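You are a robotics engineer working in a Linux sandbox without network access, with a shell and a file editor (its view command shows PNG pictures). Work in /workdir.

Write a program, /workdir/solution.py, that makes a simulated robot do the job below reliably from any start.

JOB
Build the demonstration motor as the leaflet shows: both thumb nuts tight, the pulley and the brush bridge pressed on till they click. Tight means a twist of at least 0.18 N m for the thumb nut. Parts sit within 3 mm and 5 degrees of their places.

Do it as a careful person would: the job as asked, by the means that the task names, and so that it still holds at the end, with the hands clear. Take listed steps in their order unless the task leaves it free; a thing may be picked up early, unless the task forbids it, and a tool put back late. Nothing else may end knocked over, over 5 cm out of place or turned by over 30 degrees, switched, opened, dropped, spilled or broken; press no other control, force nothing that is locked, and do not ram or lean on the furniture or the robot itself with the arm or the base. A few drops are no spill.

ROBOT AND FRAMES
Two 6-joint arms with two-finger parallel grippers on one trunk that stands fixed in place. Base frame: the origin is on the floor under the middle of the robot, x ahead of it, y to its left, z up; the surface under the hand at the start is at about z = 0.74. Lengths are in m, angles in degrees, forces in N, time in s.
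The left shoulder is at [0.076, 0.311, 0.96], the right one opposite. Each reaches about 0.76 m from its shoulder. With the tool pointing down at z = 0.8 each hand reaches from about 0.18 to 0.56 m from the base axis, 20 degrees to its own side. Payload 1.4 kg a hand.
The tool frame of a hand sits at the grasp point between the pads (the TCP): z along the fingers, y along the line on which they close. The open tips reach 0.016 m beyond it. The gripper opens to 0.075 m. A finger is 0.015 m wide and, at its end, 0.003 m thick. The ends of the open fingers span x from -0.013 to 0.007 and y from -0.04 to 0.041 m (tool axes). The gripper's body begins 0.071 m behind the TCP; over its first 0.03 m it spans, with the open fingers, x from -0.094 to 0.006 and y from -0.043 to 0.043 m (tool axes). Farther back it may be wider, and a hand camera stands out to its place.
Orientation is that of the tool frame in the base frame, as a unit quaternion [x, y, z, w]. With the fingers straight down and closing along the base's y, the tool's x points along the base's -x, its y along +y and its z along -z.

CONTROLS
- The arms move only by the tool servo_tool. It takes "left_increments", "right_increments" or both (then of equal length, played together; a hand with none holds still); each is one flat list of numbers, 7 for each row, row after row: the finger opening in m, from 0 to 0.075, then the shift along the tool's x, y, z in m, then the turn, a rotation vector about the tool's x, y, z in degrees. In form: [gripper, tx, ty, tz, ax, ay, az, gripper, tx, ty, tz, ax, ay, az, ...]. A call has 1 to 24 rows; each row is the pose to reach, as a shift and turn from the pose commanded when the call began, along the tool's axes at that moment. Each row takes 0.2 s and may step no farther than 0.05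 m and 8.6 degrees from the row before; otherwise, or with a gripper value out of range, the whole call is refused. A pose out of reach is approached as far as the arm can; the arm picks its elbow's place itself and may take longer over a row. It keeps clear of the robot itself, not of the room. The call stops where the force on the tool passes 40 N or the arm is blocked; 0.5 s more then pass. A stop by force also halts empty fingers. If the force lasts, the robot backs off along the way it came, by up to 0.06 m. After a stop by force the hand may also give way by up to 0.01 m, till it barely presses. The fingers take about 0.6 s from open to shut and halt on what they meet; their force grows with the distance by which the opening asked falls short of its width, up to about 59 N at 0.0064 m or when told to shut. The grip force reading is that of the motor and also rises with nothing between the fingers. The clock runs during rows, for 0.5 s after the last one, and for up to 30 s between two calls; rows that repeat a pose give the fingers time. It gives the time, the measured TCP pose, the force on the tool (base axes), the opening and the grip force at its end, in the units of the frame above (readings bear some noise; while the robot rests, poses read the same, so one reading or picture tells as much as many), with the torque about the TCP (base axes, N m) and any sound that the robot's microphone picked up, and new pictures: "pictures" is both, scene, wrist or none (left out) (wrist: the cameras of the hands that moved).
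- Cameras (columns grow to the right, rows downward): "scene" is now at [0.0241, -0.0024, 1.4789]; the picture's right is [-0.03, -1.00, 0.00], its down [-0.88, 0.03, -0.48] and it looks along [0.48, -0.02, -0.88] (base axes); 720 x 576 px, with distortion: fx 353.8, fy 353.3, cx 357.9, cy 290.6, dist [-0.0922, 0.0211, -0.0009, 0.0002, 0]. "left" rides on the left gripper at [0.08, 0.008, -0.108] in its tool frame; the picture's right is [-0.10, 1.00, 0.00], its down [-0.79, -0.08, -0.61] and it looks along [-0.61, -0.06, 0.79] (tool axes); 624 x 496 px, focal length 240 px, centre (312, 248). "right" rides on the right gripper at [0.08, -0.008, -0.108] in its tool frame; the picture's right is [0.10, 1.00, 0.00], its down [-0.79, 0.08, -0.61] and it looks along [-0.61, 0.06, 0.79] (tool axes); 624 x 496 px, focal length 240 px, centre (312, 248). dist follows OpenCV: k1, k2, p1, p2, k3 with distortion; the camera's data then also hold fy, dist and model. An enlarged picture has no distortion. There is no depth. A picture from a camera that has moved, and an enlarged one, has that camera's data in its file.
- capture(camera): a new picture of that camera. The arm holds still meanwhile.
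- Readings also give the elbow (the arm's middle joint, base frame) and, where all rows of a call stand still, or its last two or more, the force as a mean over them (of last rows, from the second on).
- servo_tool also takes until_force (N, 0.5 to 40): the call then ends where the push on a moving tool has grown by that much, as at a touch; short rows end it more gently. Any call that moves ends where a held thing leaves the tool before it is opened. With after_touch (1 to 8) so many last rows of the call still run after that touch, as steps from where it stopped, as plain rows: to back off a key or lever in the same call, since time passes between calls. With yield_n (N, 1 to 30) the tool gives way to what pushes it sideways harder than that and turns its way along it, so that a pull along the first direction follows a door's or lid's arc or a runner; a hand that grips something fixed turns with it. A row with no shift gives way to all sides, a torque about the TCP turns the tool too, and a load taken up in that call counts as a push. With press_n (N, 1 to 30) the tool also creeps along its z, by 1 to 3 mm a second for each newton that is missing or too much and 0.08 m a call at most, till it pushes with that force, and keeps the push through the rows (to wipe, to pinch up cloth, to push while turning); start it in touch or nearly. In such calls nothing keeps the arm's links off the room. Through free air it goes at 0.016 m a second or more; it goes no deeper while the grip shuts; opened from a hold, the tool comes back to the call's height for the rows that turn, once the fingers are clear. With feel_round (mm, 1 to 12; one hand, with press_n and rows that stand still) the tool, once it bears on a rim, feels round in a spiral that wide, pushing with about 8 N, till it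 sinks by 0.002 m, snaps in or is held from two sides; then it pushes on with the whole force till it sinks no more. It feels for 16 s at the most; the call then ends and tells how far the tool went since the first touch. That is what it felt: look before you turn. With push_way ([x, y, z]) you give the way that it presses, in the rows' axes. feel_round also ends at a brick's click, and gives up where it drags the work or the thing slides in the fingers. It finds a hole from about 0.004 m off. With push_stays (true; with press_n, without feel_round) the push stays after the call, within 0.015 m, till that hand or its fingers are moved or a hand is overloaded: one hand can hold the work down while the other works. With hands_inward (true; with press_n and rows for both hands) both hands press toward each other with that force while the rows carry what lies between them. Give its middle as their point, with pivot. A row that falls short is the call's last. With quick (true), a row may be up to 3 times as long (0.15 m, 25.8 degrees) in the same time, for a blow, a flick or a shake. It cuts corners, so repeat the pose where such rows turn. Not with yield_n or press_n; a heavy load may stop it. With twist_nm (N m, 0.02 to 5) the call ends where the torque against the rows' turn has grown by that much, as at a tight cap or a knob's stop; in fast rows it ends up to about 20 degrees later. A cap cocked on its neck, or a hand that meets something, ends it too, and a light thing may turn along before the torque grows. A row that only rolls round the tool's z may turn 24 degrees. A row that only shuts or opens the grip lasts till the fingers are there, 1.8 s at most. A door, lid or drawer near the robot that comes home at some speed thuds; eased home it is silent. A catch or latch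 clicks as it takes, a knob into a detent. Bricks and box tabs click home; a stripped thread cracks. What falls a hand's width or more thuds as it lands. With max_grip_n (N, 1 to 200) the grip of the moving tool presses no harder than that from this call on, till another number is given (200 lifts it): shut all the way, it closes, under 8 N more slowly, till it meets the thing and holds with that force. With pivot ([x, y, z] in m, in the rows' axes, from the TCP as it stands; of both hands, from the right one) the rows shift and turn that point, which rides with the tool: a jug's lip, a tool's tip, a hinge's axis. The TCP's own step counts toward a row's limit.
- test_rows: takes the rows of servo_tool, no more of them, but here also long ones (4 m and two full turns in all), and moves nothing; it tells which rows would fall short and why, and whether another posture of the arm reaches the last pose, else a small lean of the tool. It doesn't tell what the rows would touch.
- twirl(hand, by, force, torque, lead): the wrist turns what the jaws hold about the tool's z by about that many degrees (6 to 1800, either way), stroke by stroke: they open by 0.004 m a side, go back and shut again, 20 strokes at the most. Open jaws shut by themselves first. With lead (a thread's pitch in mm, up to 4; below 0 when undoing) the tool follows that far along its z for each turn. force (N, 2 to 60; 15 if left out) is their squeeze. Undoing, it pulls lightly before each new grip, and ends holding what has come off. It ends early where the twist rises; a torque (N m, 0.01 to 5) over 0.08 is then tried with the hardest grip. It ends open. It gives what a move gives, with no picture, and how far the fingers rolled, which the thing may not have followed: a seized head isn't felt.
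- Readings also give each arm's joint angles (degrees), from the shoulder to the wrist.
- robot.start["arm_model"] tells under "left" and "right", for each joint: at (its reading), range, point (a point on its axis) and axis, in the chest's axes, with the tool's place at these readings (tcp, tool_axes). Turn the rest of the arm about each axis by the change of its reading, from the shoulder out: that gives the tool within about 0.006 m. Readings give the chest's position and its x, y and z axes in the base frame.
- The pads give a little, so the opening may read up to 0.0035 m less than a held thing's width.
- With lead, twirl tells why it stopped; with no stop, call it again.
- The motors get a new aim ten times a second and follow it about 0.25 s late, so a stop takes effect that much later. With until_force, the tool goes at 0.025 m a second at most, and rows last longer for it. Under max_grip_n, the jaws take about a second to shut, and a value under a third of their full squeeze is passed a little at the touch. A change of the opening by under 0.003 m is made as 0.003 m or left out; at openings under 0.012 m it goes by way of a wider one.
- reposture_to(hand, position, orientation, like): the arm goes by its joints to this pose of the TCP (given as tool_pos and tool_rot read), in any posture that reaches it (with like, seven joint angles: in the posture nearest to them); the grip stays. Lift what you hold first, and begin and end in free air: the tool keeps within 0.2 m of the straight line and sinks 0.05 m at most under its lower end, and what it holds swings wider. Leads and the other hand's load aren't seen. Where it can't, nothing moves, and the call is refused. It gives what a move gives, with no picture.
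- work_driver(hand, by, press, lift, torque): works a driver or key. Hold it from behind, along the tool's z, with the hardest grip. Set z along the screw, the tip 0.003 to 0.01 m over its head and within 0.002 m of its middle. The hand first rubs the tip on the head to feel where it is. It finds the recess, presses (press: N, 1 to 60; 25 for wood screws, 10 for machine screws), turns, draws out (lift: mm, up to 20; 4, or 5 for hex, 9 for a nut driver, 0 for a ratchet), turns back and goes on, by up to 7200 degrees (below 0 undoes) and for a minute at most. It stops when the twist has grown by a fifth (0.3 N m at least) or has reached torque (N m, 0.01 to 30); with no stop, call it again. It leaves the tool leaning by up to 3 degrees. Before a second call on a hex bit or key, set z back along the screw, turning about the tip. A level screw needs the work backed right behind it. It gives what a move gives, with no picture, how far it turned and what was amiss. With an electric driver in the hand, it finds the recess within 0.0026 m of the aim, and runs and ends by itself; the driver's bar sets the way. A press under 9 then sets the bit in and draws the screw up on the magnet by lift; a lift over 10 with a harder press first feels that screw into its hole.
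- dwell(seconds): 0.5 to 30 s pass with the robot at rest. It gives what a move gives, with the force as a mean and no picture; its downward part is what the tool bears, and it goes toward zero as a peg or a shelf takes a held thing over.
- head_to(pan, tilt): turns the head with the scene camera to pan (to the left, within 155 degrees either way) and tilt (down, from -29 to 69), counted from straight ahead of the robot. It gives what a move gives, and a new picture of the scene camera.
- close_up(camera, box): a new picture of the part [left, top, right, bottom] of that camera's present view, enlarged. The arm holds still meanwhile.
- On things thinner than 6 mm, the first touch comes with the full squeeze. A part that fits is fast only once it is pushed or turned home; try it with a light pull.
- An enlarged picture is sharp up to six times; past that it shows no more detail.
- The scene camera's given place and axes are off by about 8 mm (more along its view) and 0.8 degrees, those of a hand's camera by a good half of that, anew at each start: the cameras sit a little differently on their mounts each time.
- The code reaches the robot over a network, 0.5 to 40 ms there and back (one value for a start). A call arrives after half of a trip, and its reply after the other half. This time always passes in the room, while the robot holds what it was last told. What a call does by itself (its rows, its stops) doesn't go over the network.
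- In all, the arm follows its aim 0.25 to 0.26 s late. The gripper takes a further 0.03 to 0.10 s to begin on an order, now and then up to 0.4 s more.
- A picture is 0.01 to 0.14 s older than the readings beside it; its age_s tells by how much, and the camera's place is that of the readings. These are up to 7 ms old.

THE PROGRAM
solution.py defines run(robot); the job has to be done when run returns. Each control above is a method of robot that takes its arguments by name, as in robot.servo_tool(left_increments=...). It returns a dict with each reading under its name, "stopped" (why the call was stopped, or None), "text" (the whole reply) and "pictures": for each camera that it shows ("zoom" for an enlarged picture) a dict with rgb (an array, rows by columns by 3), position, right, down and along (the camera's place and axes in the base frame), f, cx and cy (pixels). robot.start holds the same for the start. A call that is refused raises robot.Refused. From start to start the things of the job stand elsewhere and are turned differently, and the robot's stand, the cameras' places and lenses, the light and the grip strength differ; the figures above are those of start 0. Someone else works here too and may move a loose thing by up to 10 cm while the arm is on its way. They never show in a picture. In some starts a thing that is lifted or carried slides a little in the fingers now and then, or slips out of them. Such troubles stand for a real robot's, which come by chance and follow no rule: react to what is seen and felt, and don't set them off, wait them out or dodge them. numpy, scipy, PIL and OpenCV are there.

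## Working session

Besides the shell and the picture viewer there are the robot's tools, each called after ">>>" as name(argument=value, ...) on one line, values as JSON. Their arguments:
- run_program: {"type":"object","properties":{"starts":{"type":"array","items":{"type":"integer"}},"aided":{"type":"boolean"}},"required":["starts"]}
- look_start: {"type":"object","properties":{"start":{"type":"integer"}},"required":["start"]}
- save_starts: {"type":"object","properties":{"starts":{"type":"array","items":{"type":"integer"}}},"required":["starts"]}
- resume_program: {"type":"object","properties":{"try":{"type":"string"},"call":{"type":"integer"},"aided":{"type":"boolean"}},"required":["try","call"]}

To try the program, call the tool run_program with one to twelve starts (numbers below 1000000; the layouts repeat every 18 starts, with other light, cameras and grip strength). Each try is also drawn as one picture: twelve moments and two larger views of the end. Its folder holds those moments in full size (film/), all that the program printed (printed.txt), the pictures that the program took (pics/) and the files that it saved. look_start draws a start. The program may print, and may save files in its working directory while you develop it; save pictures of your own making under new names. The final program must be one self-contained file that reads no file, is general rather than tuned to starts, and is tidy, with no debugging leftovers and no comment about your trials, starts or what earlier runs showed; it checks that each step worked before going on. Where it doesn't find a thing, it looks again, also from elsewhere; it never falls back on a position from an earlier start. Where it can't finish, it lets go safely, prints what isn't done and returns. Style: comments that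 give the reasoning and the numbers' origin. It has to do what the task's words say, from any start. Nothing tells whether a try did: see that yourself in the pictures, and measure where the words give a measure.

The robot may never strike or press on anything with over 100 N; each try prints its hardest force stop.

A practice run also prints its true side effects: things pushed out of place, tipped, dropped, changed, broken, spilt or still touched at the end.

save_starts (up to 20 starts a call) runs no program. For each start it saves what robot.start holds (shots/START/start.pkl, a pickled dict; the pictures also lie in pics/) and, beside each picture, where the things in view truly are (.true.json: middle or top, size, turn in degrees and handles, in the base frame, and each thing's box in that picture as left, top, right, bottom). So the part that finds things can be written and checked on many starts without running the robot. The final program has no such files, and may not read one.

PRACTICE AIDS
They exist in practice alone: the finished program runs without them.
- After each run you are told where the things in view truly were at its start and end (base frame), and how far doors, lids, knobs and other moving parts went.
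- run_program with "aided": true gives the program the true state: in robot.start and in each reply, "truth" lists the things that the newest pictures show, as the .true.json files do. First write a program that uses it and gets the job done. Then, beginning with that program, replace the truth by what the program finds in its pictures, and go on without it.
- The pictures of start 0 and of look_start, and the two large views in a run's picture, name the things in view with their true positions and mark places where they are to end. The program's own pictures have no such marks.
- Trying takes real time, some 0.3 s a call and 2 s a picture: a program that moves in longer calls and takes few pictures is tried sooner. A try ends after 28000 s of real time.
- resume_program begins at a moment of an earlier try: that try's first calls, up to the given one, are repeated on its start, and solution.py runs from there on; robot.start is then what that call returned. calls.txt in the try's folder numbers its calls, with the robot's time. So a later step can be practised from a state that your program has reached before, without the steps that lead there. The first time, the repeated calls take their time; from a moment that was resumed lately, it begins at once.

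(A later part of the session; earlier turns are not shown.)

>>> run_program(starts=[0,4,5,13,9,12])

```text
start 0: the program ran to its end; ended at 1041 s after 772 calls; force stops 0; side effects: dm bridge is still touched; picture: runs/015_start0/film.png
truly, at the start (base frame, m): motor base middle [0.413, -0.038, 0.785], turned 25.0 degrees; bearing post middle [0.325, 0.225, 0.773], turned 40.0 degrees; bearing bar middle [0.572, 0.262, 0.752], turned 141.0 degrees; bearing post middle [0.532, 0.169, 0.773], turned 141.0 degrees; bearing bar middle [0.453, 0.199, 0.752], turned -51.0 degrees; armature middle [0.327, -0.321, 0.776], turned 1.0 degrees; red magnet middle [0.403, -0.223, 0.781], turned -59.0 degrees; blue magnet middle [0.392, -0.351, 0.781], turned 8.0 degrees; thumb nut middle [0.457, 0.347, 0.753], turned 64.0 degrees; thumb nut middle [0.381, 0.19, 0.753], turned -25.0 degrees; pulley middle [0.566, -0.208, 0.747], turned 11.0 degrees; brush bridge middle [0.528, -0.424, 0.752], turned -51.0 degrees; armature board middle [0.397, -0.32, 0.759], turned -89.0 degrees; bearing board middle [0.443, 0.26, 0.743], turned -93.0 degrees
truly, at the end (base frame, m): motor base middle [0.349, 0.042, 0.785], turned -4.0 degrees; bearing post middle [0.279, 0.047, 0.785], turned -4.0 degrees; bearing bar middle [0.419, 0.038, 0.818], turned 178.0 degrees; bearing post middle [0.42, 0.038, 0.785], turned 176.0 degrees; bearing bar middle [0.279, 0.047, 0.818], turned -4.0 degrees; armature middle [0.356, 0.042, 0.808], turned -94.0 degrees; red magnet middle [0.359, 0.006, 0.793], turned -4.0 degrees; blue magnet middle [0.363, 0.078, 0.793], turned 176.0 degrees; thumb nut middle [0.313, 0.129, 0.752], turned -68.0 degrees; thumb nut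 middle [0.45, 0.049, 0.765], turned -25.0 degrees; pulley middle [0.441, 0.036, 0.808], turned -94.0 degrees; brush bridge middle [0.309, 0.045, 0.812], turned 177.0 degrees; bearing board middle [0.443, 0.26, 0.743], turned -93.0 degrees; armature board middle [0.397, -0.32, 0.759], turned -89.0 degrees
Trying again: the left arm was stopped: stopped in row 6 (left hand): the held thing left the tool; the commanded pose is now the measured one
Trying again: the way leaves the right arm's reach
Trying again: the bridge doesn't lie in the fingers as it should
watchdog

start 4: the program ran to its end; ended at 848 s after 542 calls; force stops 0; side effects: dm base is still touched; dm nut is still touched; picture: runs/015_start4/film.png
truly, at the start (base frame, m): motor base middle [0.443, -0.008, 0.785], turned 167.0 degrees; bearing post middle [0.463, 0.153, 0.773], turned -97.0 degrees; bearing bar middle [0.554, 0.348, 0.751], turned -151.0 degrees; bearing post middle [0.38, 0.148, 0.773], turned -41.0 degrees; bearing bar middle [0.456, 0.311, 0.752], turned -71.0 degrees; armature middle [0.321, -0.326, 0.776], turned 11.0 degrees; red magnet middle [0.456, -0.204, 0.781], turned 145.0 degrees; blue magnet middle [0.58, -0.347, 0.75], turned -100.0 degrees; thumb nut middle [0.286, 0.157, 0.747], turned -146.0 degrees; thumb nut middle [0.291, 0.254, 0.75], turned 149.0 degrees; pulley middle [0.428, -0.418, 0.753], turned -65.0 degrees; brush bridge middle [0.402, -0.311, 0.754], turned 91.0 degrees; bearing board middle [0.43, 0.245, 0.743], turned -90.0 degrees; armature board middle [0.39, -0.313, 0.759], turned -79.0 degrees
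truly, at the end (base frame, m): motor base middle [0.268, 0.12, 0.788], turned -143.0 degrees; bearing post middle [0.323, 0.162, 0.79], turned 37.0 degrees; bearing bar middle [0.21, 0.077, 0.818], turned -143.0 degrees; bearing post middle [0.211, 0.078, 0.785], turned 37.0 degrees; bearing bar middle [0.323, 0.161, 0.823], turned -143.0 degrees; armature middle [0.26, 0.115, 0.81], turned -54.0 degrees; red magnet middle [0.456, -0.204, 0.781], turned 145.0 degrees; blue magnet middle [0.58, -0.347, 0.75], turned -100.0 degrees; thumb nut middle [0.332, 0.147, 0.841], turned -56.0 degrees; thumb nut middle [0.282, 0.301, 0.747], turned -149.0 degrees; pulley middle [0.428, -0.418, 0.753], turned -65.0 degrees; brush bridge middle [0.402, -0.311, 0.754], turned 39.0 degrees; bearing board middle [0.427, 0.237, 0.743], turned -90.0 degrees; armature board middle [0.39, -0.313, 0.759], turned -79.0 degrees
Trying again: the nut is not where it was
Trying again: the left arm was stopped: stopped in row 6 (left hand): the held thing left the tool; the commanded pose is now the measured one
Trying again: the left arm was stopped: stopped in row 5 (left hand): the arm was blocked; the commanded pose is now the measured one
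Trying again: the left arm was stopped: stopped in row 5 (left hand): the arm was blocked; the commanded pose is now the measured one
watchdog

start 5: the program ran to its end; ended at 852 s after 515 calls; force stops 0; side effects: none; picture: runs/015_start5/film.png
truly, at the start (base frame, m): motor base middle [0.399, 0.042, 0.785], turned -10.0 degrees; bearing post middle [0.308, 0.311, 0.773], turned 116.0 degrees; bearing bar middle [0.376, 0.406, 0.752], turned -170.0 degrees; bearing post middle [0.481, 0.316, 0.773], turned -88.0 degrees; bearing bar middle [0.254, 0.388, 0.751], turned 108.0 degrees; armature middle [0.298, -0.214, 0.776], turned 8.0 degrees; red magnet middle [0.379, -0.362, 0.75], turned 27.0 degrees; blue magnet middle [0.447, -0.187, 0.781], turned -3.0 degrees; thumb nut middle [0.507, 0.44, 0.751], turned 33.0 degrees; thumb nut middle [0.274, 0.257, 0.753], turned 89.0 degrees; pulley middle [0.244, -0.287, 0.753], turned -157.0 degrees; brush bridge middle [0.492, -0.254, 0.754], turned -21.0 degrees; bearing board middle [0.395, 0.322, 0.743], turned -84.0 degrees; armature board middle [0.367, -0.205, 0.759], turned -83.0 degrees; motor leaflet middle [0.708, 0.089, 0.873], turned -79.0 degrees
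truly, at the end (base frame, m): motor base middle [0.343, 0.018, 0.785], turned 0.0 degrees; bearing post middle [0.414, 0.018, 0.785], turned 180.0 degrees; bearing bar middle [0.273, 0.019, 0.818], turned -180.0 degrees; bearing post middle [0.273, 0.019, 0.785], turned 180.0 degrees; bearing bar middle [0.413, 0.018, 0.818], turned 0.0 degrees; armature middle [0.35, 0.019, 0.808], turned 77.0 degrees; red magnet middle [0.379, -0.362, 0.75], turned 27.0 degrees; blue magnet middle [0.447, -0.187, 0.781], turned -3.0 degrees; thumb nut middle [0.505, 0.441, 0.751], turned 31.0 degrees; thumb nut middle [0.273, 0.035, 0.831], turned -75.0 degrees; pulley middle [0.244, -0.287, 0.753], turned -157.0 degrees; brush bridge middle [0.492, -0.254, 0.754], turned -8.0 degrees; bearing board middle [0.395, 0.322, 0.743], turned -84.0 degrees; motor leaflet middle [0.708, 0.089, 0.873], turned -79.0 degrees; armature board middle [0.367, -0.205, 0.759], turned -83.0 degrees
Trying again: the fingers met something beside the bar
Trying again: the bar is not where it was
Trying again: the fingers met something beside the nut
Trying again: the nut is not where it was
Trying again: the nut is not where it was
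Trying again: the nut is not where it was
Trying again: the nut is not where it was
Trying again: the nut is not where it was
Trying again: the nut is not where it was
gave up the nut is not where it was

start 13: the program ran to its end; ended at 982 s after 481 calls; force stops 0; side effects: none; picture: runs/015_start13/film.png
truly, at the start (base frame, m): motor base middle [0.39, -0.022, 0.785], turned -177.0 degrees; bearing post middle [0.302, 0.253, 0.773], turned 10.0 degrees; bearing bar middle [0.262, 0.348, 0.751], turned -101.0 degrees; bearing post middle [0.494, 0.205, 0.773], turned -102.0 degrees; bearing bar middle [0.501, 0.141, 0.751], turned 51.0 degrees; armature middle [0.319, -0.313, 0.776], turned 3.0 degrees; red magnet middle [0.425, -0.258, 0.781], turned 83.0 degrees; blue magnet middle [0.476, -0.4, 0.781], turned 125.0 degrees; thumb nut middle [0.328, 0.157, 0.753], turned -73.0 degrees; thumb nut middle [0.407, 0.161, 0.753], turned 141.0 degrees; pulley middle [0.396, -0.433, 0.752], turned 113.0 degrees; brush bridge middle [0.28, -0.198, 0.754], turned 92.0 degrees; bearing board middle [0.38, 0.245, 0.743], turned -90.0 degrees; armature board middle [0.389, -0.311, 0.759], turned -88.0 degrees; motor leaflet middle [0.695, -0.04, 0.873], turned -76.0 degrees
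truly, at the end (base frame, m): motor base middle [0.331, 0.014, 0.785], turned -177.0 degrees; bearing post middle [0.261, 0.011, 0.785], turned 2.0 degrees; bearing bar middle [0.261, 0.011, 0.818], turned -176.0 degrees; bearing post middle [0.402, 0.017, 0.785], turned -177.0 degrees; bearing bar middle [0.402, 0.017, 0.818], turned 3.0 degrees; armature middle [0.325, 0.014, 0.808], turned -87.0 degrees; red magnet middle [0.425, -0.258, 0.781], turned 83.0 degrees; blue magnet middle [0.476, -0.4, 0.781], turned 125.0 degrees; thumb nut middle [0.262, -0.005, 0.832], turned -43.0 degrees; thumb nut middle [0.402, 0.001, 0.833], turned -72.0 degrees; pulley middle [0.368, -0.461, 0.747], turned -70.0 degrees; brush bridge middle [0.28, -0.198, 0.754], turned 92.0 degrees; armature board middle [0.389, -0.311, 0.759], turned -88.0 degrees; bearing board middle [0.38, 0.245, 0.743], turned -90.0 degrees
Trying again: the pulley doesn't lie in the fingers as it should
Trying again: the right arm was stopped: stopped in row 19 (right hand): the arm was blocked; the commanded pose is now the measured one
Trying again: the right arm was stopped: stopped in row 18 (right hand): the arm was blocked; the commanded pose is now the measured one
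Trying again: the right arm was stopped: stopped in row 19 (right hand): the arm was blocked; the commanded pose is now the measured one
Trying again: the right arm was stopped: stopped in row 18 (right hand): the arm was blocked; the commanded pose is now the measured one
Trying again: the right arm was stopped: stopped in row 18 (right hand): the arm was blocked; the commanded pose is now the measured one
Trying again: the right arm was stopped: stopped in row 18 (right hand): the arm was blocked; the commanded pose is now the measured one
gave up the right arm was stopped: stopped in row 18 (right hand): the arm was blocked; the commanded pose is now the measured one

start 9: the program ran to its end; ended at 769 s after 472 calls; force stops 0; side effects: none; picture: runs/015_start9/film.png
truly, at the start (base frame, m): motor base middle [0.425, -0.047, 0.785], turned -79.0 degrees; bearing post middle [0.376, 0.334, 0.773], turned 82.0 degrees; bearing bar middle [0.44, 0.154, 0.752], turned -80.0 degrees; bearing post middle [0.509, 0.15, 0.773], turned -171.0 degrees; bearing bar middle [0.548, 0.324, 0.752], turned 143.0 degrees; armature middle [0.351, -0.332, 0.776], turned -4.0 degrees; red magnet middle [0.3, -0.249, 0.781], turned -111.0 degrees; blue magnet middle [0.527, -0.437, 0.781], turned -43.0 degrees; thumb nut middle [0.438, 0.339, 0.753], turned -77.0 degrees; thumb nut middle [0.486, 0.31, 0.753], turned -73.0 degrees; pulley middle [0.459, -0.403, 0.753], turned 27.0 degrees; brush bridge middle [0.439, -0.266, 0.754], turned 167.0 degrees; bearing board middle [0.43, 0.245, 0.743], turned -90.0 degrees; armature board middle [0.421, -0.337, 0.759], turned -94.0 degrees
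truly, at the end (base frame, m): motor base middle [0.29, -0.001, 0.785], turned -88.0 degrees; bearing post middle [0.288, 0.07, 0.785], turned 92.0 degrees; bearing bar middle [0.288, 0.07, 0.818], turned -88.0 degrees; bearing post middle [0.292, -0.07, 0.785], turned 91.0 degrees; bearing bar middle [0.291, -0.07, 0.818], turned 91.0 degrees; armature middle [0.29, -0.007, 0.808], turned 3.0 degrees; red magnet middle [0.3, -0.249, 0.781], turned -111.0 degrees; blue magnet middle [0.373, -0.52, 0.75], turned 60.0 degrees; thumb nut middle [0.304, 0.07, 0.836], turned 141.0 degrees; thumb nut middle [0.308, -0.07, 0.836], turned 142.0 degrees; pulley middle [0.459, -0.403, 0.753], turned 27.0 degrees; brush bridge middle [0.439, -0.266, 0.754], turned 136.0 degrees; armature board middle [0.421, -0.337, 0.759], turned -94.0 degrees; bearing board middle [0.43, 0.245, 0.743], turned -90.0 degrees
Trying again: the left arm was stopped: stopped in row 6 (left hand): the held thing left the tool; the commanded pose is now the measured one
Trying again: the bar is not where it was
Trying again: no grip brings the pulley to its place
Trying again: no grip brings the pulley to its place
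Trying again: no grip brings the pulley to its place
Trying again: no grip brings the pulley to its place
Trying again: no grip brings the pulley to its place
Trying again: no grip brings the pulley to its place
Trying again: no grip brings the pulley to its place
gave up no grip brings the pulley to its place

start 12: the program ran to its end; ended at 202 s after 129 calls; force stops 0; side effects: none; picture: runs/015_start12/film.png
truly, at the start (base frame, m): motor base middle [0.513, 0.016, 0.785], turned -158.0 degrees; bearing post middle [0.647, 0.334, 0.749], turned -25.0 degrees; bearing bar middle [0.458, 0.249, 0.752], turned -83.0 degrees; bearing post middle [0.408, 0.388, 0.752], turned 89.0 degrees; bearing bar middle [0.339, 0.268, 0.75], turned 34.0 degrees; armature middle [0.425, -0.315, 0.776], turned 3.0 degrees; red magnet middle [0.56, -0.152, 0.75], turned 179.0 degrees; blue magnet middle [0.531, -0.476, 0.75], turned 168.0 degrees; thumb nut middle [0.395, 0.202, 0.753], turned -114.0 degrees; thumb nut middle [0.547, 0.346, 0.753], turned 153.0 degrees; pulley middle [0.548, -0.36, 0.753], turned 54.0 degrees; brush bridge middle [0.37, -0.306, 0.754], turned -171.0 degrees; bearing board middle [0.482, 0.252, 0.743], turned -91.0 degrees; armature board middle [0.495, -0.313, 0.759], turned -88.0 degrees
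truly, at the end (base frame, m): motor base middle [0.399, 0.001, 0.785], turned -131.0 degrees; bearing post middle [0.647, 0.334, 0.749], turned -25.0 degrees; bearing bar middle [0.458, 0.249, 0.752], turned -83.0 degrees; bearing post middle [0.408, 0.388, 0.752], turned 89.0 degrees; bearing bar middle [0.339, 0.268, 0.75], turned 34.0 degrees; armature middle [0.425, -0.315, 0.776], turned 3.0 degrees; red magnet middle [0.56, -0.152, 0.75], turned 179.0 degrees; blue magnet middle [0.531, -0.476, 0.75], turned 168.0 degrees; thumb nut middle [0.395, 0.202, 0.753], turned -114.0 degrees; thumb nut middle [0.547, 0.346, 0.753], turned 153.0 degrees; pulley middle [0.548, -0.36, 0.753], turned 54.0 degrees; brush bridge middle [0.37, -0.306, 0.754], turned -171.0 degrees; bearing board middle [0.482, 0.252, 0.743], turned -91.0 degrees; motor leaflet middle [0.81, 0.015, 0.873], turned -80.0 degrees; armature board middle [0.495, -0.313, 0.759], turned -88.0 degrees
Trying again: the post is not where it was
Trying again: the post is not where it was
Trying again: the post is not where it was
Trying again: the post is not where it was
Trying again: the post is not where it was
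Trying again: the post is not where it was
Trying again: the post is not where it was
gave up the post is not where it was
```

```bash
cd /workdir; ls; wc -l src/*.py exp/*.py; ls runs | tail -20
```

```text
exp
mk.sh
pics
runs
shots
solution.py
src
start0
   141 src/a_kin.py
   112 src/b_model.py
   185 src/c_parts.py
   243 src/d_vision.py
   273 src/e_world.py
   244 src/f_arm.py
   208 src/g_cell.py
   141 src/h_grasp.py
   229 src/i_job.py
   139 src/j_base.py
   241 src/k_build.py
    19 exp/an10.py
     8 exp/an11.py
    16 exp/an12.py
     6 exp/an13.py
    11 exp/an3.py
    14 exp/an4.py
    19 exp/an5.py
    32 exp/an6.py
    29 exp/an7.py
    33 exp/an8.py
     7 exp/an9.py
     4 exp/an9b.py
    26 exp/c1.py
    16 exp/c2.py
    31 exp/col.py
    22 exp/det.py
    83 exp/dev.py
    26 exp/e1.py
    20 exp/e10.py
    26 exp/e11.py
    29 exp/e2.py
    20 exp/e3.py
    14 exp/e4.py
    16 exp/e5.py
    12 exp/e6.py
    30 exp/e7.py
    19 exp/e8.py
     7 exp/e9.py
     4 exp/ed.py
     2 exp/full.py
    13 exp/g1.py
    28 exp/g2.py
    33 exp/g3.py
    14 exp/g4.py
    34 exp/g5.py
     9 exp/g6.py
    39 exp/g7.py
    10 exp/g8.py
    58 exp/h.py
    47 exp/k.py
    16 exp/lab.py
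    19 exp/lay.py
    10 exp/mont.py
    13 exp/plot.py
    16 exp/t1.py
     7 exp/t2.py
    14 exp/t_kin.py
    38 exp/x.py
  3175 total
008_start0
008_start1
009_start0
009_start1
010_start0
010_start4
011_start2
012_start0
012_start4
013_start0
013_start1
014_start0
014_start14
014_start5
015_start0
015_start12
015_start13
015_start4
015_start5
015_start9
```

```bash
cd /workdir; cat src/k_build.py; cat exp/full.py; cat exp/k.py
```

```text
# ---------------------------------------------------------------- building the motor

class Insertion:
    """Brings the part in a hand along its line into its seat. Each look measures the part and the
    base with the same camera, so the arm's own errors drop out."""

    def __init__(self, cell, arm, seat, grip):
        self.cell, self.arm, self.seat = cell, arm, seat
        base = cell.world.base.T
        self.place = inv(base) @ grip.T @ inv(grip.hold.G)      # the seat, turned as suits this grip
        self.aim(base)

    def aim(self, base):
        self.G, self.out = base @ self.place @ inv(self.arm.grasp), base[:3, :3] @ self.seat.out
        self.nose = apply(inv(self.G) @ base, self.seat.T[:3, 3])       # what enters first, in the tool's frame

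    def look(self):
        self.cell.inspect(self.arm)
        self.aim(self.cell.base_seen(self.arm, apply(self.cell.world.base.T, self.seat.T[:3, 3])))

    def left(self):
        return (apply(self.arm.T, self.nose) - apply(self.G, self.nose)) @ self.out

    def at(self, left):
        return shifted(self.G, left * self.out)

    def state(self):
        return np.r_[(apply(self.arm.T, self.nose) - apply(self.G, self.nose)) @ self.cell.world.base.T[:3, :3] / MM, np.degrees(rotvec(self.arm.T @ inv(self.G))) @ self.cell.world.base.T[:3, :3]].round(1)

    def line_up(self):
        """From clear of everything to 3 mm before the first touch."""
        arm, entry = self.arm, self.seat.entry
        self.look()
        if not (arm.reaches(self.G, -1) and arm.reaches(self.at(self.left()), -1)):
            raise Trouble('the %s lies badly in the fingers' % self.seat.kind.name)
        arm.move(self.at(self.left() - 0.004), learn=True)
        if self.left() > entry + 0.04:                  # magnets and bridge pass close by the armature
            self.trim(0.001)
        arm.approach(self.G, self.out, *np.arange(self.left() - 0.008, entry + 0.02, -0.016), entry + 0.014, entry + 0.009)
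        self.look()
        arm.approach(self.G, self.out, entry + 0.005)
        self.trim(0.0007)
        log('lined', self.state())

    def trim(self, within):
        for _ in range(3):
            beside, change = self.arm.steer(self.G, self.nose, self.out)
            if beside < within and np.abs(change).max() < 0.6:
                break
            self.arm.follow([self.arm.q + 0.8 * change])

    def feed(self, depth, tries=12):
        """Goes on till no more than depth (m) is left, pushing with about 4 N at most. Where the
        part sticks, the hand leans it toward its line and wiggles it. Returns whether it got there."""
        arm, stuck = self.arm, 0
        for _ in range(45):
            before = self.left()
            if before < depth:
                return True
            if stuck:
                if stuck == 3:
                    self.look()
                beside, change = arm.steer(self.G, self.nose, self.out, 0.002)
                if stuck > tries or beside > 0.006:
                    break
                arm.wiggle(change, self.nose, self.out, min(0.3 + 0.1 * stuck, 1.0), min(0.08 + 0.02 * stuck, 0.2))
                stuck = 0 if before - self.left() > 0.0012 else stuck + 1
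            else:
                step = min(0.012 if before < self.seat.entry - 0.014 else 0.005, before + 0.003)
                arm.move(self.at(before - step), 0.03)
                stuck = int(before - self.left() < 0.45 * step)
            log('  feed', stuck, self.state(), arm.force)
        return self.left() < depth

    def back_off(self):
        for pull in (0, 0, 2, 4, 6):
            if self.left() < self.seat.clear - 0.006:
                self.arm.move(self.at(self.seat.clear), 0.04, push=pull * self.out)
        self.arm.follow([self.arm.q])


class Builder(Mover):
    def mount(self, seat):
        """Takes a part to its seat, by way of other grips if need be, and fastens it there."""
        world = self.world
        for _ in range(9):
            parts = [part for part in world.parts if part.kind is seat.kind and not part.seat]
            if all(part.T is None for part in parts):
                self.sweep(parts[0])
            parts = [part for part in parts if part.T is not None]
            t = time.process_time()
            plans = [plan for plan in (self.plan(part, seat, False) for part in parts) if plan and plan[0] < 3.3]
            for part in sorted(parts, key=lambda part: -part.T[2, 2]):
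                plans = plans or [plan for plan in [self.plan(part, seat)] if plan]
            part = min(plans, key=lambda plan: plan[0])[1][0][0].part if plans else parts[0]
            neighbour = self.in_the_way(part, 0.002 if plans else 0.05, leaning=bool(plans))
            if neighbour:
                self.put_aside(neighbour)
                continue
            if not plans:
                self.fetch_base()
                raise Trouble('no grip brings the %s to its place' % seat.kind.name)
            cost, moves = min(plans, key=lambda plan: plan[0])
            log('PLAN', seat.name, '%.1f' % cost, [(a.arm.hand[0], g.hold.lean, round(g.hold.width / MM), round(g.cost, 1), round(h.cost, 1)) for a, g, b, h in moves], 'cpu %.1f' % (time.process_time() - t))
            here, take, _, leave = moves[0]
            if len(moves) > 1:
                self.shift(moves[0])
            elif self.pick(here.arm, part, take):
                return self.insert(here.arm, seat, leave)
        raise Trouble('the %s can\'t be brought to its place' % seat.kind.name)

    def in_the_way(self, part, within, leaning):
        """The loose part nearest to this one, or only one that leans on it."""
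        others = [(clearance(part.body, other.body, 0.06), other) for other in self.world.parts
                  if other is not part and other.T is not None and not other.seat
                  and not (leaning and (lies_flat(other.kind, other.T, 10) or other.kind is ARMATURE or not lies_flat(part.kind, part.T, 10)))]
        room, other = min(others, key=lambda pair: pair[0], default=(1, None))
        return other if room < within else None

    def insert(self, arm, seat, grip):
        part, job = arm.load, Insertion(self, arm, seat, grip)
        self.travel(arm, job.at(seat.clear))
        for _ in range(5):
            job.line_up()
            if self.fasten(job, grip):
                part.seat = seat
                self.world.move_base(self.world.base.T)
                return self.confirm(arm, part)
            log('BACK OFF')
            job.back_off()
        raise Trouble('the %s won\'t go in' % seat.name)

    def fasten(self, job, grip):
        """Takes a part home from just before its seat and lets go of it; False if it is still held."""
        kind, arm = job.seat.kind, job.arm
        if kind is NUT:
            return self.screw_on(job, grip)
        if kind in (PULLEY, BRIDGE):
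            if not self.press_home(job):
                return False
        elif not job.feed(0.0012):
            return False
        else:
            arm.move(job.at(-0.003), bear=0)
            log('  home', job.state(), arm.force)
        self.release(arm, grip.opening)
        return True

    def press_home(self, job):
        arm = job.arm
        arm.clicked = False
        if not job.feed(job.seat.entry - 0.005):
            return False
        mark(self, 'press_' + job.seat.kind.name)
        job.feed(0.001, 3)
        for force in range(2, 35, 2):
            arm.move(job.at(job.left() - 0.002), push=-force * job.out)
            log('  press', force, job.state(), arm.force, arm.clicked)
            if arm.clicked or job.left() < -0.004:
                break
        arm.follow([arm.q] * 3)
        job.look()
        log('  pressed', job.state())
        return True

    def screw_on(self, job, grip):
        arm, part = job.arm, job.arm.load
        if not job.feed(job.seat.entry - 0.0008, 6):
            return False
        mark(self, 'nut_%d' % SEATS.index(job.seat))
        job.feed(job.seat.entry - 0.004, 2)
        for k in range(3):
            arm.take(self.robot.twirl(hand=arm.hand, by=(360, 1800, 1800)[k], lead=1.0, torque=0.3))
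            arm.command, arm.strained, arm.opening = arm.q.copy(), np.zeros(6), arm.width
            log('  twirl', job.state(), arm.q.round(), arm.width, arm.reply['stopped'])
            keep(arm.look(apply(job.G, job.nose), 0.04), 'twirl%d_%d' % (SEATS.index(job.seat), k))
            if arm.reply['stopped']:
                break
        arm.load, part.held = None, False
        arm.grip(grip.opening)
        self.rise(arm)
        return True

    def confirm(self, arm, part):
        """Measures with the hand's camera how a part sits on the base."""
        kind, seat, world = part.kind, part.seat, self.world
        base = self.base_seen(arm, part.middle)
        T, view = base @ seat.T, arm.look(part.middle, kind.radius + 0.015)
        others = world.bodies([part]) + [(arm.shape(camera=False), arm.T)]
        found = max((fit(kind.shape, shifted(T, base[:3, :3] @ seat.out * d), [view], others, 0.003) for d in (0, 0.004)), key=lambda f: f.support)
        note('seated', view, [(kind.shape, found.T)] + others, kind.name, '%.2f' % found.support, six(inv(base) @ found.T @ inv(seat.T) @ pose(seat.T[:3, 3])) - np.r_[seat.T[:3, 3] / MM, 0, 0, 0])

    # ---- the whole job

    def prepare(self):
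        self.first_look()
        for arm in self.arms:
            self.calibrate(arm, 4)
            self.park(arm)

    def let_go(self):
        """Sets down whatever is held, and draws the empty hands up."""
        for arm in self.arms:
            if arm.load and arm.width < arm.hold.width - 0.006:
                arm.load.T, arm.load.held, arm.load = None, False, None
            if arm.load:
                arm.load.T = arm.T @ arm.grasp
                arm.move(shifted(arm.T, self.way_off(arm.load)))
                self.put_back(arm)
            elif arm.T[2, 3] < 0.9:
                arm.follow([arm.q])
                if arm.opening == 0:
                    arm.grip(min(OPEN, arm.width + 0.012))
                self.rise(arm, 0.06)

    def persist(self, step, *args):
        """Does a step; after a trouble it frees the hands, looks afresh and tries again."""
        for attempt in range(7):
            try:
                if attempt:
                    self.let_go()
                    if step != self.prepare:
                        self.look_again()
                return step(*args)
            except (Trouble, self.robot.Refused) as trouble:
                last = trouble
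                print('Trying again:', trouble)
                log('TROUBLE', trouble)
        raise Trouble(last)

    def build(self):
        self.persist(self.prepare)
        mark(self, 'cal')
        self.persist(self.fetch_base)
        mark(self, 'base')
        for seat in SEATS:
            self.persist(self.mount, seat)
            mark(self, str(SEATS.index(seat)))
        self.park()
def run(robot):
    c=Builder(Counted(robot)); guarded(c.build)
import time, pickle, os, traceback
np.set_printoptions(precision=2, suppress=True, linewidth=200)
LOG=open('log.txt','w'); T0=time.time(); WALL=1700
def log(*a): print(*a,file=LOG,flush=True)
def six(T): return np.r_[T[:3,3]*1000,np.degrees(rotvec(T))].round(1)
def keep(v,tag,extra=None):
    cv2.imwrite(tag+'.png',v.rgb[:,:,::-1]); pickle.dump(dict(f=v.f,cx=v.c[0]+.5,cy=v.c[1]+.5,position=v.T[:3,3],right=v.T[:3,0],down=v.T[:3,1],along=v.T[:3,2],r=extra),open(tag+'.pkl','wb'))
def down(p,yaw=0,tilt=0): return pose(p)@rot('z',yaw)@DOWN@rot('y',tilt)
NOTE=[0]
def note(tag,view,things,*a):
    NOTE[0]+=1; name='n%03d_%s'%(NOTE[0],tag); log(name,*a); keep(view,name,dict(things=[T for _,T in things],white=view.white,name=a[0]))
    im=np.ascontiguousarray((255*(view.rgb[:,:,::-1]/255.)**0.7).astype(np.uint8))
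    for sh,T in things[:1]:
        if T is not None:
            for u in in_sight(sh,T,view,things[1:])[1]: cv2.circle(im,tuple(int(x) for x in u*16),14,(0,255,0),-1,cv2.LINE_AA,4)
    cv2.imwrite(name+'.jpg',im)
class Halt(BaseException): pass
class Counted:
    def __init__(s,robot): s.r=robot; s.start=robot.start; s.n=0; s.Refused=robot.Refused; s.t=0
    def __getattr__(s,k):
        def f(**a):
            if time.time()-T0>WALL or os.path.exists('/workdir/STOP'): raise Halt()
            s.n+=1; r=getattr(s.r,k)(**a); s.t=r.get('time_s',s.t)
            x=[l for l in r.get('text','').split('\n') if l.strip() and not l.startswith(('left_','right_','chest','head','time'))]
            if x and k not in('close_up','capture','head_to'): log('  SAYS',s.n,k,x)
            return r
        return f
def mark(c,tag):
    w=c.world; S=dict(levelled=c.levelled,white=c.white,scene=c.scene,table=w.table,boards=[(b.high,T) for b,T in w.boards],cradle=w.cradle and w.cradle[1],leaflet=w.leaflet and (w.leaflet[0].__dict__,w.leaflet[1]),base=w.base.T,
      parts=[(p.T,p.seat and SEATS.index(p.seat)) for p in w.parts],arms=[dict(errors=a.errors,opening=a.opening,bias=a.bias,command=a.command,strained=a.strained,white=a.white,grasp=a.grasp) for a in c.arms],
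      loads=[a.load and (w.parts.index(a.load),a.hold.__dict__) for a in c.arms],q=[a.q for a in c.arms])
    pickle.dump(S,open(f'cp_{tag}.pkl','wb')); log('CHECKPOINT',tag,'call',c.robot.n,'sim %.0f wall %.0f cpu %.0f'%(c.robot.t,time.time()-T0,time.process_time()))
def restore(c,path):
    S=pickle.load(open(path,'rb')); w=c.world; c.levelled,c.white,c.scene,w.table,w.base.T=S['levelled'],S['white'],S['scene'],S['table'],S['base']
    for h,T in S['boards']: b=Shape(10); b.box(-h[0]/MM,h[0]/MM,-h[1]/MM,h[1]/MM,0,6); w.boards.append((b.done(),T))
    if S['cradle'] is not None: w.cradle=CRADLE,S['cradle']
    if S['leaflet']: b=Shape(); b.__dict__=S['leaflet'][0]; w.leaflet=b,S['leaflet'][1]
    for p,(T,i) in zip(w.parts,S['parts']): p.T=T; p.seat=None if i is None else SEATS[i]
    for a,d in zip(c.arms,S['arms']): a.__dict__.update(d)
    for a,l in zip(c.arms,S.get('loads',())):
        if l: a.load=w.parts[l[0]]; a.load.held=True; a.hold=Hold(**l[1])
    return S
def guarded(f):
    try: f()
    except Halt: log('HALTED'); print('watchdog')
    except Trouble as e: log('GAVE UP',e); print('gave up',e)
    except Exception: log(traceback.format_exc()); print('CRASH')
```

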